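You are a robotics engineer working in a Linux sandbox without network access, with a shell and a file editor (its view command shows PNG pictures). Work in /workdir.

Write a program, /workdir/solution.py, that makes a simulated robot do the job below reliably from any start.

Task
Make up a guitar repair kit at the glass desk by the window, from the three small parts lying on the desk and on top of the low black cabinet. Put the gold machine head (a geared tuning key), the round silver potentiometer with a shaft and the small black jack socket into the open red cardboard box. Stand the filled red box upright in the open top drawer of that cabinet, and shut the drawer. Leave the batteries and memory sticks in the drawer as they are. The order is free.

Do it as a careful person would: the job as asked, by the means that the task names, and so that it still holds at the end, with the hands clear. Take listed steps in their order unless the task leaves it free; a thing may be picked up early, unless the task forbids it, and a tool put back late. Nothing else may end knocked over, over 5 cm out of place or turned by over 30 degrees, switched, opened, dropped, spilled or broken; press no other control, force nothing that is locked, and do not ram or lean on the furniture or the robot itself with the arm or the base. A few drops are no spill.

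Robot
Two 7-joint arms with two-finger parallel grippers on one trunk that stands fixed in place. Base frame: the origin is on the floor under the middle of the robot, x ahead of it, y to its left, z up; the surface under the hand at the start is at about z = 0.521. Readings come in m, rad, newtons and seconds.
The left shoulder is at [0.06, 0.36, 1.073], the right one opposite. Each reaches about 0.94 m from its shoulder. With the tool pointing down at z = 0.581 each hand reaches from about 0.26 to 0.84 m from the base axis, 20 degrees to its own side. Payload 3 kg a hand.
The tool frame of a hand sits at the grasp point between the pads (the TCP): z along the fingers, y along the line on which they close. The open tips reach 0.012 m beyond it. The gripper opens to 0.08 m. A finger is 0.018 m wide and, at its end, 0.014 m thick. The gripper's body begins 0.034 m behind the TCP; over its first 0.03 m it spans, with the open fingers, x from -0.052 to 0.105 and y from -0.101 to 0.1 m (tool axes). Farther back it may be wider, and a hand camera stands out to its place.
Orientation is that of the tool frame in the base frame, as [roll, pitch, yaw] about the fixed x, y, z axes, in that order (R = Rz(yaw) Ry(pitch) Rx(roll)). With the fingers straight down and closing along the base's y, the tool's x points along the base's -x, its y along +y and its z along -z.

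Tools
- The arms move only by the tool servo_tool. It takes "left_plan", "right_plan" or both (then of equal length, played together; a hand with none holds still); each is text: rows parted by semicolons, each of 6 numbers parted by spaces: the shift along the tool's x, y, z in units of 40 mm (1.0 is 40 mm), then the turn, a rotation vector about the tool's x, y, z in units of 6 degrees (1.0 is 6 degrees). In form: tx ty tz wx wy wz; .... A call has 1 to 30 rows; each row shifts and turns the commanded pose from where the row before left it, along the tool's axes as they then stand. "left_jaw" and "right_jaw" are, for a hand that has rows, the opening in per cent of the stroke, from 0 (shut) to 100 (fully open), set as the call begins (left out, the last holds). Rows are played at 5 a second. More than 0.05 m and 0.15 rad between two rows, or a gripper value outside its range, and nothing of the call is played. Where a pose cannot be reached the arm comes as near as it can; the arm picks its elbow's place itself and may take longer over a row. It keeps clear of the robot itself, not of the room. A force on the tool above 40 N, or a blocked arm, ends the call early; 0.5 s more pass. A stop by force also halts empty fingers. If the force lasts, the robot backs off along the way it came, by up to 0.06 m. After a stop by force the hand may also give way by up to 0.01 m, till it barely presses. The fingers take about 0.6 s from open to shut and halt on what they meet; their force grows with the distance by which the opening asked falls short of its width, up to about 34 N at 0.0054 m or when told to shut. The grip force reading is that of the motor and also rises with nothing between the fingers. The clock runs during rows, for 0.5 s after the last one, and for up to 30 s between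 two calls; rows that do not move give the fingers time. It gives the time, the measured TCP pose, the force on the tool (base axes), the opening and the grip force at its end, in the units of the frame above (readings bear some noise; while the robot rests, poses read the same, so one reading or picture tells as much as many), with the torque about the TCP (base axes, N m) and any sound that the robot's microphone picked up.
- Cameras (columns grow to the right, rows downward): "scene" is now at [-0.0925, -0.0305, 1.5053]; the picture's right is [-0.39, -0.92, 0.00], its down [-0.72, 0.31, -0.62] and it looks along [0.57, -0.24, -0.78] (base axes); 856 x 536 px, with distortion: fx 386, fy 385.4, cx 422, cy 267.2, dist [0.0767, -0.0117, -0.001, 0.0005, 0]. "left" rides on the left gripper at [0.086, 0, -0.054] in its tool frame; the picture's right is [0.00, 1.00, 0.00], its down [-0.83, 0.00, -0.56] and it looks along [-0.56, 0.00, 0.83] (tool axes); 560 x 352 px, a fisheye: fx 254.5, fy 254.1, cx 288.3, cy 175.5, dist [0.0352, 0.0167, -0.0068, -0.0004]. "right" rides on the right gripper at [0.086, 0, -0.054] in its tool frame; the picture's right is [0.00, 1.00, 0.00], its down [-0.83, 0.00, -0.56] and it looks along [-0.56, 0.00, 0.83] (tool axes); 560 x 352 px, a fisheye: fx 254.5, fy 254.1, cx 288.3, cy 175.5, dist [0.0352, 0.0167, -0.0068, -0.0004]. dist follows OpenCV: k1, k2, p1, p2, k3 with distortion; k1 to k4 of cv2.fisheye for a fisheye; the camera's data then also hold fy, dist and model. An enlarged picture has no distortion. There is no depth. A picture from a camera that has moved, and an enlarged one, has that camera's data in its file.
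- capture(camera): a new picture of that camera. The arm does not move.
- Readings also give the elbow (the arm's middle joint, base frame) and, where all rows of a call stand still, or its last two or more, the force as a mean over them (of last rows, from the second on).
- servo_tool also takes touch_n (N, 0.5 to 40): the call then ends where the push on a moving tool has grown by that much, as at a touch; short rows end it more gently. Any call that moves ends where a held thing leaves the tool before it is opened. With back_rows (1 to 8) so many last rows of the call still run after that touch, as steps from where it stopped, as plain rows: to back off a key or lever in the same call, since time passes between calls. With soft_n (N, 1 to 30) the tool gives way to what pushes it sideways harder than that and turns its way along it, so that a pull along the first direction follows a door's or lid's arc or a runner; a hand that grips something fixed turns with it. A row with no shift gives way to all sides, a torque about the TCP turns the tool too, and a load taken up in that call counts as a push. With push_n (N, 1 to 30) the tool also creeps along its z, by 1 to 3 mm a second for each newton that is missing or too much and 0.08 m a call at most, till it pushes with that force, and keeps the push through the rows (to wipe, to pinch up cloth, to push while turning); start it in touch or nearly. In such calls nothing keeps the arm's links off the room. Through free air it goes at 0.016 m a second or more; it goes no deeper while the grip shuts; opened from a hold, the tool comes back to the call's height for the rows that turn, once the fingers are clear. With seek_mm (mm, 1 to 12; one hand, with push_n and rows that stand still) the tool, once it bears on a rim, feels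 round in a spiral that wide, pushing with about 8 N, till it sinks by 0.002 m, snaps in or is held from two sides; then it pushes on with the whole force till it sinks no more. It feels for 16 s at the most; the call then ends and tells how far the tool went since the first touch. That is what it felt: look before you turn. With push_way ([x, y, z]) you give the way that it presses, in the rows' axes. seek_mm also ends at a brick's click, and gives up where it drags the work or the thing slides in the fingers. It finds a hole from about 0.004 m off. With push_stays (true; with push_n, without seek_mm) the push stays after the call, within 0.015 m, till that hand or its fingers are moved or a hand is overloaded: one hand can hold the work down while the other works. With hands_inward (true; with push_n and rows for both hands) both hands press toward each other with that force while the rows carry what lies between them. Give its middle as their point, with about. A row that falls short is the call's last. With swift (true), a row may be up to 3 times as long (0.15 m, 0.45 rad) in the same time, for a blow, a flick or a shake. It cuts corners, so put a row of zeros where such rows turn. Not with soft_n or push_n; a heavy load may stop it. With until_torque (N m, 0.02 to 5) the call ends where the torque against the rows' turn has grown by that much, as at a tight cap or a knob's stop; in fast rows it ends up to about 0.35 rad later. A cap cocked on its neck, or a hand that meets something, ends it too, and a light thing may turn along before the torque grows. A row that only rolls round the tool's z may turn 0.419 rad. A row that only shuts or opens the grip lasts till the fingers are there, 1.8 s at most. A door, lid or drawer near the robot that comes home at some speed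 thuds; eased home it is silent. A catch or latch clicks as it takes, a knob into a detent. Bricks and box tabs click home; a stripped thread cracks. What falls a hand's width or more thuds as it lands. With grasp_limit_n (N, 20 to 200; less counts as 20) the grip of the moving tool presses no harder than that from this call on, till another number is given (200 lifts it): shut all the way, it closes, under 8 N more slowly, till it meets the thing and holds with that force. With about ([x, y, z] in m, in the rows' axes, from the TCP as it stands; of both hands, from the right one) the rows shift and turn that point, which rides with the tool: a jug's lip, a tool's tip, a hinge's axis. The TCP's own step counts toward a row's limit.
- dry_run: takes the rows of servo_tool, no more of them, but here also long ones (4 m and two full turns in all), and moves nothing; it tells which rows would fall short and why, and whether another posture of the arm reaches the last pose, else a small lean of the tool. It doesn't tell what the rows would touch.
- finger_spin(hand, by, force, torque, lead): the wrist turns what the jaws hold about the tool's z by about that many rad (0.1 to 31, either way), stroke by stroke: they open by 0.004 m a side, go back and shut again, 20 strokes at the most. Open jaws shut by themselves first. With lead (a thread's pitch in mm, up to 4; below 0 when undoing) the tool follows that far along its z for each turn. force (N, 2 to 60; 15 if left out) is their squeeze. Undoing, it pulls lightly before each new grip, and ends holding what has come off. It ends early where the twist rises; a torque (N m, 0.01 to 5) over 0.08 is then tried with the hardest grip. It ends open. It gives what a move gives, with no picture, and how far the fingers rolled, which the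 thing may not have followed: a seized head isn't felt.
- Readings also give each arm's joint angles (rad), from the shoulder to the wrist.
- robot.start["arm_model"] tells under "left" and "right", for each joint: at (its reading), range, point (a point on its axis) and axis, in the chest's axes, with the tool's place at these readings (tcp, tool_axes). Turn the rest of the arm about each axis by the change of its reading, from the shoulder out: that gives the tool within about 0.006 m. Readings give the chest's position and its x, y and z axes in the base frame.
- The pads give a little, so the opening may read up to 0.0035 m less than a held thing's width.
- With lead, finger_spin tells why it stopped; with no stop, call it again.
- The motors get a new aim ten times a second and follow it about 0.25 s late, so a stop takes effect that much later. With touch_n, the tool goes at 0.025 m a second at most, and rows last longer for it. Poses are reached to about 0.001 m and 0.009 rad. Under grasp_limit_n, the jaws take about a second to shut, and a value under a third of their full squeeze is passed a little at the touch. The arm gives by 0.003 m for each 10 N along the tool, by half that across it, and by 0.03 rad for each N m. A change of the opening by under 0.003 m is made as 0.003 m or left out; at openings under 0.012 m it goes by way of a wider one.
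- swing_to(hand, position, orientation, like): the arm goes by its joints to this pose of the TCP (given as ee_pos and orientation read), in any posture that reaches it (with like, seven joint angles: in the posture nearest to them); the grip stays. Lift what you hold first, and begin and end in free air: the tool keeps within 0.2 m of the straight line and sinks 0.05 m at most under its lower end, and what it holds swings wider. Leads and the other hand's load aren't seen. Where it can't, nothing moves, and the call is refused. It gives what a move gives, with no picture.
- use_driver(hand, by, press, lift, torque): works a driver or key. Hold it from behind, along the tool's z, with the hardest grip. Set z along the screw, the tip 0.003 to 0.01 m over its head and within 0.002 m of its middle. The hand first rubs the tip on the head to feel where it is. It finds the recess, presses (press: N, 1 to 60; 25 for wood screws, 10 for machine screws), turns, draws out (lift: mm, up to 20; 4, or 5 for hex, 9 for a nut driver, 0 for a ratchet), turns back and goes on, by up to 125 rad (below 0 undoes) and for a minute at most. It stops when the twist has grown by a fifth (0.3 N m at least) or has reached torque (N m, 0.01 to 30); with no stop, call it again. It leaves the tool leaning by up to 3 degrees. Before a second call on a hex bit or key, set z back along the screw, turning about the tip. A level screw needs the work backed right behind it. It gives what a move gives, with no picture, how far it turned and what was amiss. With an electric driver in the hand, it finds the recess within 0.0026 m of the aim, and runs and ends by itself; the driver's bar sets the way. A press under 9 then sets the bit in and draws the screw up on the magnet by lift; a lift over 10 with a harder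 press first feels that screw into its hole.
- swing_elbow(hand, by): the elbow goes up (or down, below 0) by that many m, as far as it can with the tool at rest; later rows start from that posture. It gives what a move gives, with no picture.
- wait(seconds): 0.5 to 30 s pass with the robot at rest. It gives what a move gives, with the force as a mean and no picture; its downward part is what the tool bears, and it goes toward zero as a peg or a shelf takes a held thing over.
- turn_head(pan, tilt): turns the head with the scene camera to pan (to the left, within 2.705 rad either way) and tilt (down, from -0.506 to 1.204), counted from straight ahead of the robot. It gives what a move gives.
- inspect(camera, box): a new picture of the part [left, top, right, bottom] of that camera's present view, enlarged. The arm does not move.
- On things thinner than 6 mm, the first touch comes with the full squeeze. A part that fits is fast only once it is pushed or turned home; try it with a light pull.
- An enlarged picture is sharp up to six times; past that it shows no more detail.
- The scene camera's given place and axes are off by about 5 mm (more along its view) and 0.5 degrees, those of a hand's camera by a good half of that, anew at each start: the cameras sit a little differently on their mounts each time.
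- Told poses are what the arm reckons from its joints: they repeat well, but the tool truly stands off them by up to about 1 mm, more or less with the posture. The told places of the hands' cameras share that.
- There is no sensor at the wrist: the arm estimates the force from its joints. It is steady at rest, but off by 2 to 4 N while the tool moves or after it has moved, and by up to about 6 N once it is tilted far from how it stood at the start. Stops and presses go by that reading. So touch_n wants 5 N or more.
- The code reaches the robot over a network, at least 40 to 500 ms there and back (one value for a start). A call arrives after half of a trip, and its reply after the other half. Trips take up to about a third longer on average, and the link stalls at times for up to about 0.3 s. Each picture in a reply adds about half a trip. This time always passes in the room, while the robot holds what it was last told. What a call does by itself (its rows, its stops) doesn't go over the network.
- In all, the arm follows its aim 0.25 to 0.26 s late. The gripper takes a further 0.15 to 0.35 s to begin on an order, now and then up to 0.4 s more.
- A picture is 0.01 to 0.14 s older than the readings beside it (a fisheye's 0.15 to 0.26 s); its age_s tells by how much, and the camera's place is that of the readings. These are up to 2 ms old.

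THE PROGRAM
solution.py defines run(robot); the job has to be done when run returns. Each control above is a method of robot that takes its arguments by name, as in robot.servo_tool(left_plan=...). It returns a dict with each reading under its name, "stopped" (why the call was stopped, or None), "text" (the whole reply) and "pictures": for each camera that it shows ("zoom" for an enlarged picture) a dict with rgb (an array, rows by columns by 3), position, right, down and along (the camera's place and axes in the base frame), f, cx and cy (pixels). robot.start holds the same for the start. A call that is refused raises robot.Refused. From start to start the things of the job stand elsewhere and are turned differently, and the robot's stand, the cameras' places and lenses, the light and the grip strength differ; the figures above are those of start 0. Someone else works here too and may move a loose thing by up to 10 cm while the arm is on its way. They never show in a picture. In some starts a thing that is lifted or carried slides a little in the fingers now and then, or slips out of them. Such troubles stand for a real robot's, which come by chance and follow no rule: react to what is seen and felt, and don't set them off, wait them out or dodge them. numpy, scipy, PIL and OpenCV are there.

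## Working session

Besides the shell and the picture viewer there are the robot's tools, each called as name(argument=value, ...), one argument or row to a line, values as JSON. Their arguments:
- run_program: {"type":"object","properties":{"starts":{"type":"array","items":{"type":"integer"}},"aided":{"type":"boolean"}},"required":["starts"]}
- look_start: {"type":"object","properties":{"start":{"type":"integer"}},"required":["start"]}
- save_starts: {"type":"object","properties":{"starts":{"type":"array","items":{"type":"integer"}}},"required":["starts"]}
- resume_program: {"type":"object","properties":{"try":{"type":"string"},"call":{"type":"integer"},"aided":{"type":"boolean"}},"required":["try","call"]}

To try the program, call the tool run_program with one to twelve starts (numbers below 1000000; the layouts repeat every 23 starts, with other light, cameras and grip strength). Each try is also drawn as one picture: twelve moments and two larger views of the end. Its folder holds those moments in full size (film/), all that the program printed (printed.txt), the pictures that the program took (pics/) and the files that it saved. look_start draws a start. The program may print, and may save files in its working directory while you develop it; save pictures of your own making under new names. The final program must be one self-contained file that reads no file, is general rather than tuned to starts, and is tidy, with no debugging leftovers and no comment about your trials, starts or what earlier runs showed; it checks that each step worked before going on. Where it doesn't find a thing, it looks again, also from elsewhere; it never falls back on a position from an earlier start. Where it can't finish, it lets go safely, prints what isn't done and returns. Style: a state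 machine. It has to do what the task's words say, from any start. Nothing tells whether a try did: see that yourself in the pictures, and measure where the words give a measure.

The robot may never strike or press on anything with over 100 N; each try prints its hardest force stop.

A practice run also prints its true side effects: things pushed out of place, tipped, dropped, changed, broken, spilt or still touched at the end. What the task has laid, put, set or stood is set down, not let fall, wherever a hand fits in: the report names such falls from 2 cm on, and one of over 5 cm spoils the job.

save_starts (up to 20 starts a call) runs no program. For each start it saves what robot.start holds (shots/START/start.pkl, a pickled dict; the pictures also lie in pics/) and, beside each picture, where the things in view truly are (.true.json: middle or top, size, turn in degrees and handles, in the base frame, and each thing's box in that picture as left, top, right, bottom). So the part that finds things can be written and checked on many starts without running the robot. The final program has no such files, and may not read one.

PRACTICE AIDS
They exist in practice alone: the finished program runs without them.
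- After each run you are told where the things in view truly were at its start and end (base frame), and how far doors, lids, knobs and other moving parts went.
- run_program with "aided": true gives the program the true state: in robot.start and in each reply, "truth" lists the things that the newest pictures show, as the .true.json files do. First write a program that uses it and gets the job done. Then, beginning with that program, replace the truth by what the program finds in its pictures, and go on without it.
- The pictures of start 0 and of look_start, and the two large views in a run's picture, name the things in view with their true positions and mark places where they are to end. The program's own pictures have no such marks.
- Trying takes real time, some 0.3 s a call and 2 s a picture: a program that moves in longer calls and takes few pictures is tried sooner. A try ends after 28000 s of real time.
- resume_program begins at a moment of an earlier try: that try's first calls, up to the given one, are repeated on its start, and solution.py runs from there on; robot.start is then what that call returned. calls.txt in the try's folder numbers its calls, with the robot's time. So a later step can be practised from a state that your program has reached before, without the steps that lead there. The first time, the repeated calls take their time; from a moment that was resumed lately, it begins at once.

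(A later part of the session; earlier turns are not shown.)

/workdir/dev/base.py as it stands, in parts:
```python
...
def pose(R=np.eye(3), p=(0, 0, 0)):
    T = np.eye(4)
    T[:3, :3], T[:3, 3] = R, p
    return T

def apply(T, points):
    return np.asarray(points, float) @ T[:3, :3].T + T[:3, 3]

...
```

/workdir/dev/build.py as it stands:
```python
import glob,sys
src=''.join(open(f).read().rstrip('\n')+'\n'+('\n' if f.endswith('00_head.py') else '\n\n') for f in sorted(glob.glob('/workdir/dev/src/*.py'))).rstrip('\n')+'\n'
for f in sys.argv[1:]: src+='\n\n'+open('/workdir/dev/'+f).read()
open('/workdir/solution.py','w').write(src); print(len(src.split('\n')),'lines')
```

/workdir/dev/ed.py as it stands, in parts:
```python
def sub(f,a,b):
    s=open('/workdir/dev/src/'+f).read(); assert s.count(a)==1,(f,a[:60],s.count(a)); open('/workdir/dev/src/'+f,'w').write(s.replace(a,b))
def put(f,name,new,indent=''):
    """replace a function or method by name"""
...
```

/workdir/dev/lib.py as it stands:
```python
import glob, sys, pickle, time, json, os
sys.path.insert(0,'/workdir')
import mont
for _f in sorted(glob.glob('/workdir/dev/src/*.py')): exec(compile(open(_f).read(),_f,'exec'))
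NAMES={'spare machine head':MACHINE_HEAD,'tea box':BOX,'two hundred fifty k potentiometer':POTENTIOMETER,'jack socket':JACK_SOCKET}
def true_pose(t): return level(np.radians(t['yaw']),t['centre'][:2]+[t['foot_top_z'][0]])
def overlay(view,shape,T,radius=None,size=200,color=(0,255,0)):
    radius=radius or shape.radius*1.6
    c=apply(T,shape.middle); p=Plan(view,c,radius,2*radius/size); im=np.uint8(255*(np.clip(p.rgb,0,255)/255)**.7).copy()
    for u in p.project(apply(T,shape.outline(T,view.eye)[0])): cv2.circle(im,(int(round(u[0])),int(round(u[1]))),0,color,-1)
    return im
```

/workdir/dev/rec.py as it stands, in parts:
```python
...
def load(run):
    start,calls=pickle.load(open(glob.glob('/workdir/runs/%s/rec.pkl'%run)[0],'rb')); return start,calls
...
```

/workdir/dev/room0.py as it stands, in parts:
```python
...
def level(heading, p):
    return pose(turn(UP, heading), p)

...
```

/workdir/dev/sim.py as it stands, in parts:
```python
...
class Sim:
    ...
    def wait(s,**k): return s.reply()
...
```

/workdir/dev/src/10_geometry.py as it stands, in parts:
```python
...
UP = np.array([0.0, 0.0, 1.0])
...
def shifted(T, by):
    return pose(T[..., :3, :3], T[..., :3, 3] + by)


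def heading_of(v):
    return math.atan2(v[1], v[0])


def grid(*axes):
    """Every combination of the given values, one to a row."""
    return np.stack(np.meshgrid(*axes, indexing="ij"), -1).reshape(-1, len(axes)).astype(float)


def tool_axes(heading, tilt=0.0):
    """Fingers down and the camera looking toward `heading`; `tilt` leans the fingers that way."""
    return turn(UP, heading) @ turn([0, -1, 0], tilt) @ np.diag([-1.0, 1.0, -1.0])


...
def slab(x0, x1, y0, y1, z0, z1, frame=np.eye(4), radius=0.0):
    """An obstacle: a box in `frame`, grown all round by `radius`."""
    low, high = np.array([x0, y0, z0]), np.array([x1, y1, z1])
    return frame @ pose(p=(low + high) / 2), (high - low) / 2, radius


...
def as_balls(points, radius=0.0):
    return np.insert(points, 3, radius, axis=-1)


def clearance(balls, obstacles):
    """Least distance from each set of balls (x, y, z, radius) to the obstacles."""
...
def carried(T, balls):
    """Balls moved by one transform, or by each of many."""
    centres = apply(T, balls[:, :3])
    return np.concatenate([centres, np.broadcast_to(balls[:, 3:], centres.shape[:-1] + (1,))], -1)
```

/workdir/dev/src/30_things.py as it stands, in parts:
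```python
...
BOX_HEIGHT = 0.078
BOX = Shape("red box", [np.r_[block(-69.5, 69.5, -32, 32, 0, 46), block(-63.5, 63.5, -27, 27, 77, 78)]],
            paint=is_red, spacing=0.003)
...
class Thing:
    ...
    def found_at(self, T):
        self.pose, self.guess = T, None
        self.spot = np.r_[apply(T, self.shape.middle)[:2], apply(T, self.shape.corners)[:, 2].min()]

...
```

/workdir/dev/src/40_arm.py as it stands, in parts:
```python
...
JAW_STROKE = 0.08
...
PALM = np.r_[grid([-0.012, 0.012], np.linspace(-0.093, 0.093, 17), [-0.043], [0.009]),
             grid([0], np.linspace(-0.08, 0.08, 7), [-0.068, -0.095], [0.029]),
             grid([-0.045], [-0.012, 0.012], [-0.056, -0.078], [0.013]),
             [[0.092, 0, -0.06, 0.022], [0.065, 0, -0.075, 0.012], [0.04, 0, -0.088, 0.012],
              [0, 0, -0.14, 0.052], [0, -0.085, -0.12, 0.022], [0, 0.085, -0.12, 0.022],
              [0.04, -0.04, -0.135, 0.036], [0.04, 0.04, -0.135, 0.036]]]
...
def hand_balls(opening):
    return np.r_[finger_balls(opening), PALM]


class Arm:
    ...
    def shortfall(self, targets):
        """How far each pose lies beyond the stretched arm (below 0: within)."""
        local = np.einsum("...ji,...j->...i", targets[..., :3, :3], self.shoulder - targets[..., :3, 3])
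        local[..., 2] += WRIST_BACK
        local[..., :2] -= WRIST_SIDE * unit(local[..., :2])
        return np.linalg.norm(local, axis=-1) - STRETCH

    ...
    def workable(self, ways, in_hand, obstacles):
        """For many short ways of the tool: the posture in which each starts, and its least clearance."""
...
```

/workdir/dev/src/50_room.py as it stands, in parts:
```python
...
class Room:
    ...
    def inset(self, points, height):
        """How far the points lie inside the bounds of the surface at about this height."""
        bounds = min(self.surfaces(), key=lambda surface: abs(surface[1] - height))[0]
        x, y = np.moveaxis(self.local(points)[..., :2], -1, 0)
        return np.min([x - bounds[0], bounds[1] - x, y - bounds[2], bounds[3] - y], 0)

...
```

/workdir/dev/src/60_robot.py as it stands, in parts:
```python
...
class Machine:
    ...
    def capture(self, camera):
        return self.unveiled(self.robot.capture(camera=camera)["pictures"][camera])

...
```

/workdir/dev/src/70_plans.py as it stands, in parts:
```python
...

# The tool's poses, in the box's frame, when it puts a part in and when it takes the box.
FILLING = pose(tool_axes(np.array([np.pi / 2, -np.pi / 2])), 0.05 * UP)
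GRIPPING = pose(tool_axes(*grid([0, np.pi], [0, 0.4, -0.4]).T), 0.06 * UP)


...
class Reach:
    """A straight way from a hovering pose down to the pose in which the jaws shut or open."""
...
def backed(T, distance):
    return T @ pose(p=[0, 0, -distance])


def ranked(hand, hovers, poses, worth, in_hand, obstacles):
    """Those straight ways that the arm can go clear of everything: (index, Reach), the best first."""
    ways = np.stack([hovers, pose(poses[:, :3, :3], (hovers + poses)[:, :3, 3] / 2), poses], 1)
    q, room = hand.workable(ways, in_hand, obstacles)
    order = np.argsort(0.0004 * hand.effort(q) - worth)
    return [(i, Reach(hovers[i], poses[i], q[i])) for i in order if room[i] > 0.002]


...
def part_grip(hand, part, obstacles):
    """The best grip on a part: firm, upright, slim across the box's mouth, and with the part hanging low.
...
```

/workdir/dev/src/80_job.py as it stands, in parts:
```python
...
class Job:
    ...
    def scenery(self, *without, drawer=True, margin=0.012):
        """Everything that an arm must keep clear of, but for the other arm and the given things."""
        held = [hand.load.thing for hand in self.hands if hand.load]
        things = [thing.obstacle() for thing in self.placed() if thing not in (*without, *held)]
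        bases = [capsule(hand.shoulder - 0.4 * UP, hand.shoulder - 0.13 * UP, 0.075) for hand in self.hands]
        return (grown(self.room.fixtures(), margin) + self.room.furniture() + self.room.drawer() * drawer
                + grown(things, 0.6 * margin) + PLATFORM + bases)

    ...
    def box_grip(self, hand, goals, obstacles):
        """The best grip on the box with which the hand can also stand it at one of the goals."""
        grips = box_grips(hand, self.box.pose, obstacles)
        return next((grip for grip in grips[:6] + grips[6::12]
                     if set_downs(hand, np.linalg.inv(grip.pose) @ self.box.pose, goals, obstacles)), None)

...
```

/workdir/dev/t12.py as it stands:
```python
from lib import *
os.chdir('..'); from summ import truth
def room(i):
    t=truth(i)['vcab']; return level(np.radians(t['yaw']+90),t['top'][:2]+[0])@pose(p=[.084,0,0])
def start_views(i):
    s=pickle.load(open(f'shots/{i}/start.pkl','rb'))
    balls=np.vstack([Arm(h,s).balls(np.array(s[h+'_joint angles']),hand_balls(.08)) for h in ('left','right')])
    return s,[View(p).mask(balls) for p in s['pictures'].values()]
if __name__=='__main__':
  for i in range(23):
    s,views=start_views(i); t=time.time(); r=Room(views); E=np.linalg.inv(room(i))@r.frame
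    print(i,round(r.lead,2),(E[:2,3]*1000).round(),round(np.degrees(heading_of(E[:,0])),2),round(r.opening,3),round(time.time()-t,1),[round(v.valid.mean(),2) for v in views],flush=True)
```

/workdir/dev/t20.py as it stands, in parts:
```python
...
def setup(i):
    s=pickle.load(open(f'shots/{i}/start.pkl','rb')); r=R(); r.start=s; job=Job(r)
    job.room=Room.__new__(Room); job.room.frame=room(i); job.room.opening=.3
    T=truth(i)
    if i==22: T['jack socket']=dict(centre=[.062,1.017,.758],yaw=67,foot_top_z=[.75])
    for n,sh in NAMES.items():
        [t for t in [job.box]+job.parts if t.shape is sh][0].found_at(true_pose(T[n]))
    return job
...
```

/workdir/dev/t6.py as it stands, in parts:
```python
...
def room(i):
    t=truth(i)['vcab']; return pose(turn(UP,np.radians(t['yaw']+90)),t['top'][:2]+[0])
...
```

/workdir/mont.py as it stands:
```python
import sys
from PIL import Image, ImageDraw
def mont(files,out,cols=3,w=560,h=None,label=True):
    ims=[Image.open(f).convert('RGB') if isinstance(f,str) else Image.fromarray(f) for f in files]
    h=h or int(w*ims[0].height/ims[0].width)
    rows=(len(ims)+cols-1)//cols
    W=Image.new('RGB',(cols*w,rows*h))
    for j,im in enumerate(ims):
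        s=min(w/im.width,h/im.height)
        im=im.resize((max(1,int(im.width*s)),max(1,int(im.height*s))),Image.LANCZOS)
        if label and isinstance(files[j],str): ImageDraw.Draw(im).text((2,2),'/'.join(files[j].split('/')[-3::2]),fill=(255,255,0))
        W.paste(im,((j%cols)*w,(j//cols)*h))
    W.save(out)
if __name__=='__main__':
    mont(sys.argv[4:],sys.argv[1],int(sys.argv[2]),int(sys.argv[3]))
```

View /workdir/dev/m111.png

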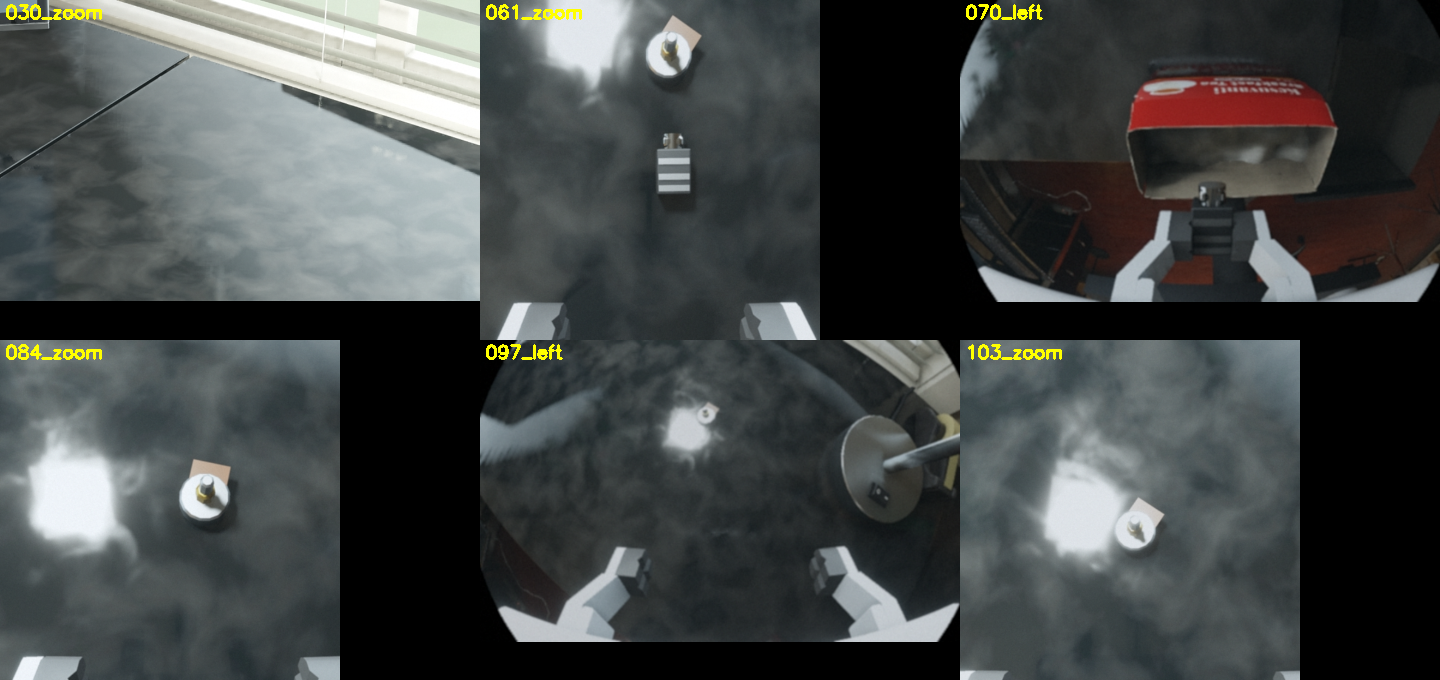

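```bash
cd /workdir/dev; ls; ls src; cat rec.py; cat simall.sh; ls /workdir/shots | wc -l; ls /workdir/runs | tr '\n' ' '
```

```text
base.py
build.py
cand0.pkl
cand1.pkl
chk.py
collect.py
devtools.py
drop.py
ed.py
exp1.py
exp2.py
exp3.py
helper.py
lib.py
m111.png
o.txt
o0.txt
o1.txt
rec.py
replay.py
room0.py
rows.pkl
shapes0.py
sim.py
simall.sh
src
src_bak1
state_010_start16_64.pkl
state_010_start19_73.pkl
state_010_start5_75.pkl
t1.py
t10.py
t11.py
t12.py
t13.py
t14.py
t15.py
t16.py
t17.py
t18.py
t19.py
t2.py
t20.py
t21.py
t22.py
t23.py
t24.py
t25.py
t26.py
t27.py
t28.py
t29.py
t3.py
t30.py
t31.py
t32.py
t33.py
t34.py
t35.py
t36.py
t37.py
t38.py
t39.py
t4.py
t5.py
t6.py
t7.py
t8.py
t9.py
00_head.py
10_geometry.py
20_pictures.py
30_things.py
40_arm.py
50_room.py
60_robot.py
70_plans.py
80_job.py
from lib import *
def load(run):
    start,calls=pickle.load(open(glob.glob('/workdir/runs/%s/rec.pkl'%run)[0],'rb')); return start,calls
def pic(calls,n):
    r=calls[n-1][2]; return list(r['pictures'].values())[0]
def truth_at(start,calls,n,name):
    t=None
    for r in [start]+[c[2] for c in calls[:n]]:
        if isinstance(r,dict):
            for x in r.get('truth') or []:
                if x['name']==name: t=x
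    return t
if __name__=='__main__':
    ims=[]
    for a in sys.argv[3:]:
        run,ns=a.split(':'); s,c=load(run)
        ims+=[np.uint8(255*(pic(c,int(n))['rgb']/255)**.8) for n in ns.split(',')]
    mont.mont(ims,'/workdir/pics/m.png',int(sys.argv[1]),int(sys.argv[2]),int(int(sys.argv[2])*.63))
export OMP_NUM_THREADS=1 OPENBLAS_NUM_THREADS=1
python sim.py $1 $(seq $2 2 $3) > o0.txt 2>&1 & python sim.py $1 $(seq $(($2+1)) 2 $3) > o1.txt 2>&1; wait; sort -n o0.txt o1.txt > o.txt
23
003_start0 004_start18 005_start1 006_start18 007_start0 007_start16 007_start22 007_start5 008_start1 008_start11 008_start14 008_start15 008_start16 008_start19 008_start2 008_start21 008_start22 008_start3 008_start6 008_start8 009_start0 009_start18 010_start1 010_start16 010_start18 010_start19 010_start2 010_start3 010_start4 010_start5 010_start6 010_start7 010_start8 010_start9 011_start16 011_start18 011_start19 011_start20 011_start5 011_start7 012_start20 013_start20 014_start20 015_start33 015_start34 015_start35 015_start36 015_start37 015_start38 015_start39 015_start40 015_start44 015_start45 016_start23 016_start27 016_start36 016_start41 017_start46 017_start47 017_start48 017_start49 017_start50 017_start51 017_start52 017_start53 017_start54 017_start55 017_start56 017_start57 018_start58 018_start59 018_start60 018_start61 018_start62 018_start63 018_start64 018_start65 018_start66 018_start67 018_start68 018_start69 019_start70 019_start71 019_start72 019_start73 019_start74 019_start75 019_start76 019_start77 019_start78 019_start79 019_start80 019_start81 020_start100 020_start101 020_start102 020_start103 020_start104 020_start105 020_start106 020_start107 020_start108 020_start109 020_start110 020_start111 
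```

```bash
cd /workdir/dev; cat ed.py; cat devtools.py; wc -l sim*.py; cat sim.py
```

```text
def sub(f,a,b):
    s=open('/workdir/dev/src/'+f).read(); assert s.count(a)==1,(f,a[:60],s.count(a)); open('/workdir/dev/src/'+f,'w').write(s.replace(a,b))
def put(f,name,new,indent=''):
    """replace a function or method by name"""
    import re
    s=open('/workdir/dev/src/'+f).read(); L=s.split('\n')
    i=[k for k,l in enumerate(L) if l.startswith(indent+'def '+name+'(')]; assert len(i)==1,(name,i); i=i[0]; j=i+1
    while j<len(L) and (not L[j].strip() or L[j].startswith(indent+' ')): j+=1
    while not L[j-1].strip(): j-=1
    if not new.strip():
        while j<len(L) and not L[j].strip(): j+=1
    L[i:j]=new.strip('\n').split('\n') if new.strip() else []
    open('/workdir/dev/src/'+f,'w').write('\n'.join(L))
def meth(f,name,new): put(f,name,new,'    ')
# ---- development only
import pickle, time, builtins, traceback
NAMES={'machine head':'spare machine head','red box':'tea box','potentiometer':'two hundred fifty k potentiometer','jack socket':'jack socket'}
LOG=[]
def note(*a): LOG.append(' '.join(str(x) for x in a))
class Recorder:
    def __init__(self, robot):
        self._robot, self.start, self.Refused, self.calls, self.truth = robot, robot.start, robot.Refused, [], {}
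        self.see(robot.start)
    def see(self, r):
        for t in r.get('truth') or []:
            old = self.truth.get(t['name'])
            if old and (t['name'] in NAMES.values() or 'drawer' in t['name']) and 'centre' in t and np.abs(np.subtract(old['centre'], t['centre'])).max() > 0.004: note('      truth', t['name'][:8], t['centre'], t.get('yaw'), t.get('tilt'), t.get('now', ''))
            self.truth[t['name']] = t
    def __getattr__(self, name):
        def call(**kw):
            try: r = getattr(self._robot, name)(**kw)
            except self.Refused as e:
                self.calls.append((name, kw, str(e))); note('   #%d REFUSED' % len(self.calls), name, e); raise
            self.calls.append((name, kw, r)); self.see(r)
            extra = [l[:100] for l in r['text'].split('\n') if 'heard' in l or 'short' in l]
            if r.get('stopped') or extra:
                h = 'left' if 'left_plan' in kw or kw.get('hand') == 'left' else 'right'
                note('   #%d' % len(self.calls), name, str(r.get('stopped'))[:90], extra, r.get(h + '_ee_pos'), r.get(h + '_grip_width'))
            return r
        return call
def run(robot):
    rec = Recorder(robot); t0 = time.time(); job = Job(rec)
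    snaps = []
    def wrap(name):
        f = getattr(job, name)
        def g(*a):
            note('#%d t=%.0f' % (len(rec.calls), time.time() - t0), name, job.hand.name if job.hand and name in ('pick_part', 'stow_box') else '', job.part.name if name == 'pick_part' else '')
            snaps.append((len(rec.calls), name, job.room and dict(vars(job.room)), [(t.pose, t.packed) for t in (job.box, *job.parts)]))
            try: return f(*a)
            except Setback as e: note('   SETBACK', e); raise
        g.__name__ = name; setattr(job, name, g)
    for n in 'survey search stage_box pick_part draw_nearer put_part check_box stow_box shut_drawer recover finish'.split(): wrap(n)
    match = Shape.match
    def m(self, view, spot, span, rests):
        sc, T = match(self, view, spot, span, rests); t = rec.truth.get(NAMES[self.name])
        if sc > 0.13 or span == 0.03 or span == 0.04:
            mid = apply(T, (self.corners.min(0) + self.corners.max(0)) / 2)
            note('    #%d match' % len(rec.calls), self.name[:7], '%.2f' % sc, 'span', span, 'v%d r%d' % (len(view), len(rests)), mid.round(3), 'up %.2f' % T[2, 2], *(('err', ((mid - t['centre']) * 1000).round(), round((np.degrees(heading_of(T[:, 0])) - t['yaw'] + 90) % 180 - 90)) if t else ()))
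        return sc, T
    Shape.match = m
    take = job.take
    def tk(hand, thing, grip):
        try: take(hand, thing, grip)
        finally: note('    #%d take' % len(rec.calls), hand.name, thing.name[:7], grip.pose[:3, 3].round(3), 'sweep %.0f' % (grip.sweep * 1000), 'tilt %.2f bite %.1f width %.1f got %.1f short %.3f' % (np.arccos(min(1, -grip.pose[2, 2])), grip.bite * 1000, grip.width * 1000, hand.opening * 1000, hand.shortfall(grip.pose)))
    job.take = tk
    vd = job.view_cabinet
    def v(hand): r = vd(hand); note("    drawer", round(job.room.opening, 3), job.room.frame[:2, 3].round(3), r and job.room.measure_drawer(r)); return r
    job.view_cabinet = v
    try: job.run()
    except Exception: note(traceback.format_exc()); print('CRASH')
    finally:
        Shape.match = match; note('t=%.0f' % (time.time() - t0))
        open('dev.txt', 'w').write('\n'.join(LOG) + '\n'); LOG.clear()
        pickle.dump((rec.start, rec.calls), open('rec.pkl', 'wb')); pickle.dump(snaps, open('snaps.pkl', 'wb'))
119 sim.py
"""kinematic stand-in: python sim.py mode seeds...   mode: 0 true layouts calm, 1 + troubles, 2 mixed layouts + troubles"""
from t20 import *
import io, contextlib, traceback
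RoomInit=Room.__init__
class Sim:
    Refused=RuntimeError
    def __init__(s,seed,mode):
        s.rng=rng=np.random.default_rng(seed); i=seed%23; j=setup(i); s.start=j.machine.now; s.now=dict(s.start); s.room=j.room; s.mode=mode
        s.arms={h.name:h for h in j.hands}; s.q={n:h.joints for n,h in s.arms.items()}; s.T={t.shape:t.pose for t in (j.box,*j.parts)}
        s.held={n:None for n in s.q}; s.jaw={n:.08 for n in s.q}; s.log=[]; s.inside={}; s.calls=0; s.bad=[]
        for h in s.arms.values(): h.low,h.high=h.low-.04,h.high+.04
        if mode==2:
            for sh in s.T:
                for _ in range(200):
                    o=setup(rng.integers(23)); t=[t for t in (o.box,*o.parts) if t.shape is sh][0]
                    T=level(rng.uniform(0,6.3),apply(s.room.frame,o.room.local(t.pose[:3,3])+[*rng.normal(0,.02,2),0]))
                    if s.fits(sh,T): s.T[sh]=T; break
        s.moves=(mode>0)*rng.integers(0,3); s.slips=(mode>0)*rng.integers(0,2); s.slip_at=None
    def thing(s,sh,T=None):
        t=Thing(sh); t.found_at(s.T[sh] if T is None else T); return t
    def fits(s,sh,T):
        P=np.insert(apply(T,sh.points[::6]),3,0,axis=1)
        return s.room.inset(P[:,:3],T[2,3]).min()>.004 and clearance(P,s.room.fixtures()+[s.thing(o).obstacle() for o in s.T if o is not sh and o not in s.inside])>.02 and min(np.linalg.norm(T[:3,3]+.035*UP-h.shoulder) for h in s.arms.values())<(.9 if sh is BOX else .945)
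    def reply(s,stopped=None):
        s.calls+=1
        for n,h in s.arms.items():
            T=h.forward(s.q[n]); s.now=dict(s.now,**{n+'_ee_pos':T[:3,3],n+'_orientation':Rotation.from_matrix(T[:3,:3]).as_euler('xyz'),n+'_joint angles':s.q[n],n+'_grip_width':s.jaw[n],'stopped':stopped})
        return s.now
    def wait(s,**k): return s.reply()
    def put(s,sh,T):
        s.T[sh]=T
        if sh is BOX:
            for o,rel in s.inside.items(): s.T[o]=T@rel
    def go(s,n,q,what):
        h=s.arms[n]; s.q[n]=q; T=h.forward(q)
        if s.held[n]: s.put(s.held[n][0],T@s.held[n][1])
        o='left' if n=='right' else 'right'
        obs=s.room.fixtures()+s.room.furniture()+s.room.drawer()[1:]+[(s.T[BOX]@f,a,b) for f,a,b in BOX_WALLS]*(not s.held[n] or s.held[n][0] is not BOX)*bool(s.jaw[n]<.06)
        B=h.balls(q,hand_balls(s.jaw[n])); c=clearance(B,obs)
        if c<-.0035: s.bad.append('hit%d(%s %.0f #%d)'%(np.argmin([clearance(B,[x]) for x in obs]),what,c*1e3,s.calls))
        return T
    def swing_to(s,hand,position,orientation,like):
        for q in np.linspace(s.q[hand],like,5)[1:]: s.go(hand,q,'swing')
        return s.reply()
    def release(s,n):
        sh=s.held[n][0]; s.held[n]=None; T=s.T[sh]; mid=apply(T,sh.middle); low=apply(T,sh.corners)[:,2].min(); rel=apply(np.linalg.inv(s.T[BOX]),mid)
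        if sh is not BOX and (np.abs(rel[:2])<RIM).all(): s.inside[sh]=np.linalg.inv(s.T[BOX])@T; return
        u=s.room.under(mid); s.log.append('fall %.0f'%((low-u[2])*1e3))
        if s.room.inset(u,u[2])<0: s.bad.append('floor'); u[2]=0
        s.put(sh,level(heading_of(T[:,0]),u)@(sh.rests[s.rng.integers(len(sh.rests))] if sh is not BOX and (low-u[2]>.04 or T[2,2]<.8) else sh.rests[0]))
    def servo_tool(s,touch_n=None,grasp_limit_n=None,**k):
        n='left' if 'left_plan' in k else 'right'; h=s.arms[n]; T=h.forward(s.q[n])
        if n+'_jaw' in k:
            want=k[n+'_jaw']*.0008
            if s.held[n] and want>s.jaw[n]: s.release(n)
            if want<s.jaw[n]-.004 and not s.held[n]:
                for sh in s.T:
                    if sh in s.inside: continue
                    M=np.linalg.inv(s.T[sh])@T; a,b=sh.crossing(apply(M,grid(np.linspace(-.009,.009,10),[0],np.linspace(-.012,.011,12))),M[:3,1])
                    a,b=a.min(),b.max()
                    if b-a>want and a>-s.jaw[n]/2-.002 and b<s.jaw[n]/2+.002:
                        s.put(sh,shifted(s.T[sh],-(a+b)/2*T[:3,1])); s.held[n]=(sh,np.linalg.inv(T)@s.T[sh]); want=b-a
                        s.slip_at=s.rng.integers(5,30) if s.slips and s.rng.random()<.4 else None
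            if not s.held[n] or want>0: s.jaw[n]=want
        if touch_n==8 and s.moves and s.jaw[n]>.01 and s.rng.random()<.4:
            sh=min((x for x in s.T if x not in s.inside),key=lambda x:gap(s.T[x],T))
            for _ in range(20):
                a=s.rng.uniform(0,6.3); N=nudged(s.T[sh],np.array([[*(s.rng.uniform(.05,.1)*np.array([np.cos(a),np.sin(a)])),s.rng.normal(0,.2)]]))[0]
                if s.fits(sh,N): s.put(sh,N); s.moves-=1; s.log.append('moved '+sh.name); break
        for row in k[n+'_plan'].split(';'):
            r=np.array(row.split(),float); assert np.linalg.norm(r[:3])<=1.25 and np.linalg.norm(r[3:])*6<8.59,row
            T=T@pose(Rotation.from_rotvec(r[3:]*6,degrees=True).as_matrix(),r[:3]*.04); q0=s.q[n]; N=s.go(n,h.solve(T[None],q0,20)[0][0],'servo')
            if s.held[n]:
                sh=s.held[n][0]; C=apply(s.T[sh],sh.corners); u=s.room.under(C.mean(0))
                if C[:,2].min()<u[2]-.0015 and r[:3].any() and s.room.inset(u,u[2])>0:
                    if not touch_n: s.bad.append('ram#%d'%s.calls)
                    s.go(n,q0,'servo'); return s.reply('touch')
                if s.slip_at is not None and not touch_n:
                    s.slip_at-=1
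                    if s.slip_at<0: s.slips-=1; s.slip_at=None; s.log.append('slip '+sh.name); s.release(n); s.jaw[n]=0; return s.reply('left')
            elif s.jaw[n]==0 and touch_n:
                p=s.room.local(N[:3,3])
                if p[2]<FRONT_Z and -p[0]-.011<s.room.opening and -p[0]>s.room.opening-.03:
                    new=max(0,-p[0]-.011)
                    if abs(s.T[BOX][2,3]-DRAWER_Z)<.01: s.put(BOX,shifted(s.T[BOX],(s.room.opening-new)*s.room.frame[:3,0]))
                    s.room.opening=new
                    if new==0: return s.reply('touch')
        return s.reply()
def play(seed,mode,verbose=False):
    s=Sim(seed,mode); rng=s.rng; steps=[]
    def init(self,views): self.frame=nudged(s.room.frame,rng.normal(0,[.004,.004,.004])[None])[0]; self.lead=2; self.opening=.3+rng.normal(0,.005)
    Room.__init__=init; Room.refine=lambda *a:None; Room.measure_drawer=lambda *a,**k:max(0,s.room.opening+rng.normal(0,.004))
    Machine.unveiled=lambda self,p:None
    Machine.capture=lambda self,c:[h for h in self.hands if h.name==c][0].camera()
    Machine.picture_of=lambda self,c,r,hand=None:hand.camera() if hand else self.head
    job=Job(s); bias=rng.normal(0,.008,3)*[1,1,0]
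    def see(sh,view,spot,span):
        T=s.T[sh]; mid=apply(T,sh.middle); head=view is job.machine.head
        screens=s.room.fixtures()+s.room.furniture()[:1]*int(mid[2]<.74)+([s.thing(BOX).obstacle()] if sh is not BOX else [])
        if sh in s.inside or np.abs(mid-spot)[:2].max()>span or abs(apply(T,sh.corners)[:,2].min()-spot[2])>.02 or not (head or view.shows(mid)) or not in_sight(view.eye,mid+.005*UP,screens)[0]: return .03,level(0,spot)
        return .3,nudged(T,np.r_[bias[:2]*head+rng.normal(0,.0015,2),rng.normal(0,.02)][None])[0]
    Shape.match=lambda self,views,spot,span,rests:max((see(self,v,spot,span) for v in views),key=lambda x:x[0])
    Job.sightings=lambda self,wanted,view,centre:[Sighting(*see(t.shape,view,centre,self.room.tile),t) for t in wanted]
    for name in 'search stage_box pick_part draw_nearer put_part stow_box shut_drawer'.split():
        def wrap(name=name,f=getattr(job,name)):
            def g(): steps.append({'pick_part':'pick','stage_box':'STAGE','stow_box':'stow'}.get(name,name[:4])+(':'+job.hand.name[0]+(job.part.name[0] if name=='pick_part' else '') if name in('pick_part','stage_box','stow_box') else '')); return f()
            g.__name__=name; setattr(job,name,g)
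        wrap()
    out=io.StringIO(); t=time.time()
    with contextlib.redirect_stdout(out):
        try: job.run()
        except Exception: print(traceback.format_exc()[-700:])
    ok=len(s.inside)==3 and s.room.opening==0 and abs(s.T[BOX][2,3]-DRAWER_Z)<.01
    lines=[l for l in out.getvalue().strip().split('\n') if not l.startswith('The kit') and 'slipped' not in l and 'missed' not in l]
    falls=[l for l in s.log if not l.startswith('fall') or abs(int(l[5:]))>8]
    print(seed,'ok' if ok else 'FAIL',f'{time.time()-t:.0f}s',' '.join(x for x in steps if x not in('put_','revi','shut','sear')),falls or '',s.bad[:3] or '',list(dict.fromkeys(lines)) or '',flush=True)
    return s,job
if __name__=='__main__':
    for a in sys.argv[2:]: play(int(a),int(sys.argv[1]))
```

```bash
cd /workdir/dev; export OMP_NUM_THREADS=1 OPENBLAS_NUM_THREADS=1; cat lib.py | head -40; cat > t40.py <<'E'
from rec import *
N={'jack socket':'jack','two hundred fifty k potentiometer':'pot','spare machine head':'mh','tea box':'box'}
SH=np.array([[.06,.36,1.073],[.06,-.36,1.073]])
dist=lambda p:np.linalg.norm(SH-p,axis=1).min()
for d in sorted(glob.glob('/workdir/runs/01[5-9]_*')):
    try: s,c=load(os.path.basename(d))
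    except Exception as e: continue
    last={}; out=[]
    for k,r in enumerate([s]+[k[2] for k in c]):
        if not isinstance(r,dict): continue
        for t in r.get('truth') or []:
            if t['name'] in N:
                p=np.array(t['centre']); o=last.get(t['name'])
                if o is not None and abs(p[2]-o[2])<.002 and np.linalg.norm(p-o)>.025:
                    h=min(np.linalg.norm(np.array(rr[x+'_ee_pos'])-p) for rr in [c[j][2] for j in range(o_k[t['name']],k)] if isinstance(rr,dict) and 'left_ee_pos' in rr for x in('left','right')) if any(isinstance(c[j][2],dict) and 'left_ee_pos' in c[j][2] for j in range(o_k[t['name']],k)) else 9
                    if h>.04 and p[2]>.6: out.append('%s #%d d=%.3f reach %.3f->%.3f'%(N[t['name']],k,np.linalg.norm(p-o),dist(o),dist(p)))
                last[t['name']]=p
                if 'o_k' not in dir(): o_k={}
                o_k[t['name']]=k
    st=int(d.split('start')[1])
    if out: print(os.path.basename(d),'L%d'%(st%23),out)
E
python t40.py
```

```text
import glob, sys, pickle, time, json, os
sys.path.insert(0,'/workdir')
import mont
for _f in sorted(glob.glob('/workdir/dev/src/*.py')): exec(compile(open(_f).read(),_f,'exec'))
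NAMES={'spare machine head':MACHINE_HEAD,'tea box':BOX,'two hundred fifty k potentiometer':POTENTIOMETER,'jack socket':JACK_SOCKET}
def true_pose(t): return level(np.radians(t['yaw']),t['centre'][:2]+[t['foot_top_z'][0]])
def overlay(view,shape,T,radius=None,size=200,color=(0,255,0)):
    radius=radius or shape.radius*1.6
    c=apply(T,shape.middle); p=Plan(view,c,radius,2*radius/size); im=np.uint8(255*(np.clip(p.rgb,0,255)/255)**.7).copy()
    for u in p.project(apply(T,shape.outline(T,view.eye)[0])): cv2.circle(im,(int(round(u[0])),int(round(u[1]))),0,color,-1)
    return im
015_start33 L10 ['pot #95 d=0.097 reach 0.803->0.745', 'jack #95 d=0.102 reach 0.822->0.788', 'pot #96 d=0.266 reach 0.745->0.576', 'jack #96 d=0.280 reach 0.788->0.617']
015_start34 L11 ['pot #128 d=0.254 reach 0.794->0.703', 'jack #128 d=0.240 reach 0.779->0.676']
015_start35 L12 ['jack #131 d=0.261 reach 0.664->0.610']
015_start37 L14 ['jack #138 d=0.149 reach 0.726->0.738']
015_start39 L16 ['pot #157 d=0.223 reach 0.625->0.731', 'jack #157 d=0.223 reach 0.597->0.714']
015_start40 L17 ['mh #102 d=0.119 reach 0.730->0.727', 'jack #102 d=0.120 reach 0.721->0.742']
015_start44 L21 ['jack #116 d=0.098 reach 0.697->0.716', 'jack #117 d=0.237 reach 0.716->0.674']
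015_start45 L22 ['mh #148 d=0.244 reach 0.653->0.556', 'pot #148 d=0.237 reach 0.619->0.521', 'jack #148 d=0.246 reach 0.673->0.571']
016_start23 L0 ['jack #27 d=0.093 reach 0.810->0.730', 'mh #293 d=0.154 reach 0.795->0.729', 'pot #293 d=0.155 reach 0.810->0.742']
016_start27 L4 ['jack #199 d=0.402 reach 0.649->0.721']
016_start36 L13 ['pot #208 d=0.072 reach 0.814->0.808']
017_start46 L0 ['jack #115 d=0.151 reach 0.757->0.692']
017_start47 L1 ['box #36 d=0.095 reach 0.791->0.722', 'pot #149 d=0.058 reach 0.688->0.683', 'jack #149 d=0.064 reach 0.710->0.713', 'pot #150 d=0.240 reach 0.683->0.589', 'jack #150 d=0.266 reach 0.713->0.631']
017_start49 L3 ['pot #82 d=0.097 reach 0.603->0.589', 'jack #155 d=0.126 reach 0.694->0.678', 'jack #156 d=0.245 reach 0.678->0.580']
017_start50 L4 ['jack #102 d=0.384 reach 0.654->0.724']
017_start51 L5 ['jack #107 d=0.310 reach 0.658->0.660']
017_start52 L6 ['pot #105 d=0.032 reach 0.660->0.657', 'pot #106 d=0.237 reach 0.657->0.613']
017_start55 L9 ['jack #76 d=0.031 reach 0.696->0.682', 'jack #150 d=0.279 reach 0.736->0.652']
017_start56 L10 ['jack #96 d=0.099 reach 0.813->0.759', 'jack #97 d=0.266 reach 0.759->0.592']
017_start57 L11 ['jack #124 d=0.098 reach 0.769->0.792']
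018_start58 L12 ['pot #134 d=0.098 reach 0.707->0.707', 'jack #134 d=0.095 reach 0.672->0.673']
018_start59 L13 ['jack #97 d=0.067 reach 0.806->0.777', 'jack #98 d=0.277 reach 0.777->0.620']
018_start62 L16 ['jack #156 d=0.136 reach 0.514->0.613']
018_start63 L17 ['jack #31 d=0.079 reach 0.870->0.899', 'jack #188 d=0.132 reach 0.703->0.694']
018_start65 L19 ['pot #103 d=0.032 reach 0.779->0.797', 'jack #103 d=0.030 reach 0.788->0.803', 'pot #104 d=0.246 reach 0.797->0.752']
018_start66 L20 ['jack #133 d=0.147 reach 0.737->0.723']
018_start67 L21 ['jack #114 d=0.097 reach 0.687->0.696', 'jack #115 d=0.251 reach 0.696->0.641']
018_start69 L0 ['pot #95 d=0.147 reach 0.737->0.674']
019_start70 L1 ['jack #129 d=0.260 reach 0.710->0.642']
019_start71 L2 ['jack #124 d=0.239 reach 0.809->0.706']
019_start72 L3 ['jack #47 d=0.072 reach 0.837->0.904']
019_start73 L4 ['jack #24 d=0.094 reach 0.714->0.764']
019_start74 L5 ['pot #44 d=0.074 reach 0.748->0.733', 'jack #130 d=0.125 reach 0.651->0.649', 'jack #131 d=0.242 reach 0.649->0.577']
019_start75 L6 ['jack #63 d=0.098 reach 0.825->0.901', 'pot #156 d=0.258 reach 0.690->0.734']
019_start76 L7 ['jack #35 d=0.076 reach 0.719->0.700']
019_start77 L8 ['jack #129 d=0.059 reach 0.769->0.768', 'jack #130 d=0.246 reach 0.768->0.677']
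019_start78 L9 ['pot #128 d=0.276 reach 0.753->0.784', 'jack #128 d=0.258 reach 0.777->0.800', 'pot #129 d=0.250 reach 0.784->0.631', 'jack #129 d=0.278 reach 0.800->0.612']
019_start79 L10 ['pot #125 d=0.099 reach 0.803->0.742', 'jack #125 d=0.103 reach 0.819->0.788', 'jack #126 d=0.277 reach 0.788->0.619']
019_start80 L11 ['jack #126 d=0.101 reach 0.768->0.805', 'jack #127 d=0.264 reach 0.805->0.708']
019_start81 L12 ['pot #158 d=0.095 reach 0.672->0.673', 'jack #158 d=0.098 reach 0.708->0.708']
```

```bash
cd /workdir/dev; export OMP_NUM_THREADS=1 OPENBLAS_NUM_THREADS=1; cat t20.py; cat > t41.py <<'E'
from t20 import *
for i in range(23):
    j=setup(i)
    print(i,*['%s %.3f'%(t.name[:4],min(np.linalg.norm(apply(t.pose,t.shape.middle)-h.shoulder) for h in j.hands)) for t in j.things])
E
python t41.py
```

```text
from t12 import *
class R: Refused=RuntimeError
def setup(i):
    s=pickle.load(open(f'shots/{i}/start.pkl','rb')); r=R(); r.start=s; job=Job(r)
    job.room=Room.__new__(Room); job.room.frame=room(i); job.room.opening=.3
    T=truth(i)
    if i==22: T['jack socket']=dict(centre=[.062,1.017,.758],yaw=67,foot_top_z=[.75])
    for n,sh in NAMES.items():
        [t for t in [job.box]+job.parts if t.shape is sh][0].found_at(true_pose(T[n]))
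    return job
if __name__=='__main__':
  for i in map(int,sys.argv[1:]):
    job=setup(i); t=time.time(); st=job.choose(); out=f'{i} {st.__name__} {len(job.goals) if job.goals is not None else ""} {time.time()-t:.1f}s'
    for p in job.parts:
        h=job.nearest_hands(p.spot)[0]; t=time.time(); g=part_grip(h,p,job.scenery(p))
        out+=f' | {h.name[0]} '+(f'tilt {np.arccos(min(1,-g.pose[2,2])):.2f} bite {g.bite*1e3:.1f} w {g.width*1e3:.0f} z {(g.pose[2,3]-p.spot[2])*1e3:.0f} o{g.opening*1e3:.0f} sw{g.sweep*1e3:.0f}' if g else 'NONE')+f' {time.time()-t:.1f}s'
    out+=' | box '+str([len(box_grips(h,job.box.pose,job.scenery(job.box))) for h in job.hands])+' push '+str([drawer_push(h,job.room,job.scenery(job.box,drawer=False)) is not None for h in job.hands])
    print(out,flush=True)
0 red  0.765 jack 0.811 pote 0.646 mach 0.816
1 red  0.792 jack 0.683 pote 0.724 mach 0.823
2 red  0.870 jack 0.855 pote 0.876 mach 0.908
3 red  0.753 jack 0.836 pote 0.605 mach 0.828
4 red  0.621 jack 0.715 pote 0.809 mach 0.812
5 red  0.660 jack 0.873 pote 0.750 mach 0.956
6 red  0.656 jack 0.826 pote 0.604 mach 0.903
7 red  0.740 jack 0.720 pote 0.777 mach 0.923
8 red  0.877 jack 0.947 pote 0.810 mach 0.937
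9 red  0.755 jack 0.858 pote 0.651 mach 0.924
10 red  0.812 jack 0.819 pote 0.708 mach 0.890
11 red  0.838 jack 0.892 pote 0.722 mach 0.948
12 red  0.680 jack 0.890 pote 0.667 mach 0.930
13 red  0.803 jack 0.627 pote 0.799 mach 0.735
14 red  0.854 jack 0.934 pote 0.639 mach 0.810
15 red  0.851 jack 0.795 pote 0.697 mach 0.932
16 red  0.555 jack 0.586 pote 0.471 mach 0.966
17 red  0.706 jack 0.871 pote 0.858 mach 0.902
18 red  0.700 jack 0.754 pote 0.628 mach 0.793
19 red  0.859 jack 0.917 pote 0.962 mach 0.893
20 red  0.707 jack 0.751 pote 0.787 mach 0.911
21 red  0.726 jack 0.903 pote 0.810 mach 0.865
22 red  0.644 jack 0.729 pote 0.835 mach 0.844
```

```bash
cd /workdir; cp solution.py dev/final_v1.py; cp -r dev/src dev/src_bak2; cat > solution.py <<'E'
def run(robot):
    print(robot.start.get("left_ee_pos"), robot.start.get("left_grip_width"))
    robot.wait(seconds=0.5)
    r = robot.capture(camera="left")
    print([(t["name"], t.get("centre"), t.get("yaw")) for t in r["truth"] if "potent" in t["name"]])
E
```

```text
(no output)
```

resume_program(
  try="020_start111",
  call=73,
  aided=true,
)

```text
start 111: the program ran to its end; ended at 121 s after 2 calls; force stops 0; side effects: none; picture: runs/021_start111/film.png
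truly, at the start (base frame, m): spare machine head middle [0.866, -0.319, 0.708], turned -151.0 degrees; tea box middle [0.825, 0.095, 0.789], turned 127.0 degrees; two hundred fifty k potentiometer middle [0.971, 0.354, 0.765], turned 87.0 degrees; jack socket middle [0.921, 0.322, 0.758], turned 122.0 degrees; vcab top [0.729, -0.238, 0.521], turned -90.0 degrees; vase cabinet top drawer middle [0.67, -0.238, 0.563], slid to 0.3 (shut 0.0, open 0.328)
truly, at the end (base frame, m): spare machine head middle [0.866, -0.319, 0.708], turned -151.0 degrees; tea box middle [0.74, 0.089, 0.789], turned 91.0 degrees; two hundred fifty k potentiometer middle [1.007, 0.402, 0.765], turned 86.0 degrees; vcab top [0.729, -0.238, 0.521], turned -90.0 degrees; vase cabinet top drawer middle [0.67, -0.238, 0.563], slid to 0.3 (shut 0.0, open 0.328); desk lamp switch middle [1.021, 0.164, 0.791], turned to 7.0 degrees (shut -7.0, open 7.0); desk lamp middle [1.063, 0.164, 0.933], turned 0.0 degrees; inner tower top drawer middle [0.987, 0.507, 0.522], slid to 0.0 (shut 0.0, open 0.296); live in may tape case middle [0.902, 0.234, 0.52], turned -89.0 degrees; outer tower top drawer middle [0.987, 0.198, 0.522], slid to 0.0 (shut 0.0, open 0.296); old mixes tape case middle [0.901, 0.234, 0.503], turned -87.0 degrees; blank c sixty tape case middle [0.99, 0.234, 0.486], turned -93.0 degrees; rehearsal tape case middle [0.901, 0.234, 0.486], turned -90.0 degrees; rehearsal tape case middle [0.989, 0.234, 0.469], turned -90.0 degrees; lessons tape case middle [0.901, 0.234, 0.469], turned -88.0 degrees; lessons tape case middle [1.077, 0.234, 0.486], turned -87.0 degrees
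truly, parts that move: vase cabinet top drawer slides from 0 (shut) to 328 (open) mm: 300 at the start, 300 to 300 on the way, 300 at the end; printer power button slides from 0 (shut) to 2 (open) mm: -0 at the start, -0 to -0 on the way, -0 at the end; desk lamp arm turns from -25 (shut) to 20 (open) degrees: -0 at the start, -0 to -0 on the way, -0 at the end; desk lamp switch turns from -7 (shut) to 7 (open) degrees: 7 at the start, 7 to 7 on the way, 7 at the end; outer tower top drawer slides from 0 (shut) to 296 (open) mm: 0 at the start, 0 to 0 on the way, 0 at the end; inner tower top drawer slides from 0 (shut) to 296 (open) mm: 0 at the start, 0 to 0 on the way, 0 at the end
[0.9546, 0.3722, 0.781] 0.08
[('two hundred fifty k potentiometer', [1.007, 0.402, 0.765], 86.0)]
```

```bash
cd /workdir/dev; python build.py; export OMP_NUM_THREADS=1 OPENBLAS_NUM_THREADS=1; cat > e1.py <<'E'
from ed import *
P,J='70_plans.py','80_job.py'
sub(P,'''# The tool's poses, in the box's frame, when it puts a part in and when it takes the box.
FILLING = pose(tool_axes(np.array([np.pi / 2, -np.pi / 2])), 0.05 * UP)
GRIPPING = pose(tool_axes(*grid([0, np.pi], [0, 0.4, -0.4]).T), 0.06 * UP)
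''','''# The tool's poses, in the box's frame, when it puts a part in, takes the box, and holds it by one end as a rake.
FILLING = pose(tool_axes(np.array([np.pi / 2, -np.pi / 2])), 0.05 * UP)
GRIPPING = pose(tool_axes(*grid([0, np.pi], [0, 0.4, -0.4]).T), 0.06 * UP)
RAKING = pose(tool_axes(np.array([np.pi, 0]), -1.1), [[-0.048, 0, 0.06], [0.048, 0, 0.06]])
''')
put(P,'box_grips','''
def box_holds():
    """All poses of the tool, in the box's frame, in which the jaws span the box's width."""
    headings, tilts, along, height = grid([0, np.pi], np.linspace(-0.6, 0.6, 7), np.linspace(-0.03, 0.03, 5),
                                          [0.048, 0.054, 0.06, 0.066]).T
    holds = np.r_[pose(tool_axes(headings, tilts), np.c_[along, 0 * along, height]), RAKING]
    return holds[clearance(carried(holds, PALM), [slab(-0.068, 0.068, -0.03, 0.03, 0, BOX_HEIGHT)]) > 0.003]


def box_grips(hand, T, holds, obstacles):
    """Grips on the box at pose T, first the upright, central and deep ones."""
    worth = -0.005 * np.arccos(-holds[:, 2, 2].clip(-1, 1)) - 0.1 * np.abs(holds[:, 0, 3]) - 0.15 * holds[:, 2, 3]
    hovers = shifted(backed(T @ holds, 0.03), 0.05 * UP)
    return [grip for _, grip in ranked(hand, hovers, T @ holds, worth, hand_balls(JAW_STROKE), obstacles)]


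def rake_stroke(hand, part, room, obstacles):
    """The best stroke with which the side of the box sweeps a part nearer, or None.

    The box swings about a pivot in line with that side, so that the part does not slide along it. Gives the
    way down beside the part, and the tool's poses from the first touch on.
    """
    headings, sides, radii, lengths = grid(np.arange(72) * np.pi / 36, [1, -1], [0.1, 0.2, 0.6], [0.04, 0.07, 0.1]).T
    frames, zeros = level(headings, part.spot), np.zeros_like(sides)
    flank = 0.032 - ((apply(part.pose, part.shape.corners) - part.spot) @ frames[:, :3, 1].T * sides).min(0)
    pivots = pose(p=np.c_[-radii, -sides * (flank - 0.032), zeros])[:, None]
    angles = np.c_[zeros - 0.012, np.outer(lengths, np.linspace(0, 1, 4))] * (sides / radii)[:, None]
    swept = frames[:, None] @ pivots @ level(angles, [0, 0, 0]) @ np.linalg.inv(pivots)
    poses = swept @ (pose(p=np.c_[zeros - 0.05, -sides * flank, zeros + 0.004]) @ RAKING[0])[:, None]
    hovers, spots = shifted(poses[:, 0], 0.025 * UP), swept[:, 1:, :3, 3]
    away = np.linalg.norm(spots - hand.shoulder, axis=2)
    useful = (away[:, -1] < away[:, 0] - 0.015) & (room.inset(spots[:, -1], part.spot[2]) > 0.035)
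    useful &= clearance(as_balls(spots[:, 2:] + 0.03 * UP, 0.025), obstacles) > 0
    box = as_balls(apply(np.linalg.inv(RAKING[0]), BOX.points[::4]))
    q, free = hand.workable(np.insert(poses, 0, hovers, axis=1)[useful], np.r_[hand_balls(0.06), box], obstacles)
    cost = np.maximum(away[:, -1], 0.9) + 0.05 * lengths + np.maximum(hand.shortfall(poses).max(1), -0.01)
    for i in np.argsort(cost[useful]):
        if free[i] > 0.002:
            return Reach(hovers[useful][i], poses[useful][i, 0], q[i]), poses[useful][i, 1:]
    return None
''')
sub(J,'grips = box_grips(hand, self.box.pose, obstacles)','grips = box_grips(hand, self.box.pose, box_holds(), obstacles)')
E
python e1.py; cat > t42.py <<'E'
from t20 import *
j=setup(19); print(len(box_holds()), clearance(carried(RAKING, PALM), [slab(-0.068, 0.068, -0.03, 0.03, 0, BOX_HEIGHT)]))
h=j.hands[0]; p=j.parts[1]; j.parts[0].pose=None
for x,y in ((.985,.4),(1.007,.402),(1.02,.42),(1.03,.42),(1.04,.42),(1.05,.42),(1.0,.3)):
    p.found_at(level(1.5,[x,y,.75])); t=time.time()
    r=rake_stroke(h,p,j.room,j.scenery(p,j.box))
    d=np.linalg.norm(apply(p.pose,p.shape.middle)-h.shoulder)
    g=part_grip(h,p,j.scenery(p,j.box))
    if r:
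        way,st=r; e=apply(st[-1]@np.linalg.inv(st[0])@p.pose,p.shape.middle)
        print(x,y,'r %.3f -> %.3f'%(d,np.linalg.norm(e-h.shoulder)),e.round(3),[round(np.degrees(heading_of(T[:3,2]))) for T in st],h.shortfall(st).round(3),'%.1fs'%(time.time()-t),g is not None)
    else: print(x,y,'r %.3f'%d,None)
E
python t42.py
```

```text
1792 lines
146 [0.00873925 0.00873925]Traceback (most recent call last):
  File "/workdir/dev/t42.py", line 6, in <module>
    r=rake_stroke(h,p,j.room,j.scenery(p,j.box))
  File "/workdir/dev/src/70_plans.py", line 133, in rake_stroke
    swept = frames[:, None] @ pivots @ level(angles, [0, 0, 0]) @ np.linalg.inv(pivots)
                                       ~~~~~^^^^^^^^^^^^^^^^^^^
  File "/workdir/dev/src/10_geometry.py", line 25, in level
    return pose(turn(UP, heading), p)
                ~~~~^^^^^^^^^^^^^
  File "/workdir/dev/src/10_geometry.py", line 13, in turn
    return Rotation.from_rotvec(unit(axis) * np.asarray(angle, float)[..., None]).as_matrix()
           ~~~~~~~~~~~~~~~~~~~~^^^^^^^^^^^^^^^^^^^^^^^^^^^^^^^^^^^^^^^^^^^^^^^^^^
  File "scipy/spatial/transform/_rotation.pyx", line 1280, in scipy.spatial.transform._rotation.Rotation.from_rotvec
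ValueError: Expected `rot_vec` to have shape (3,) or (N, 3), got (1296, 5, 3)
```

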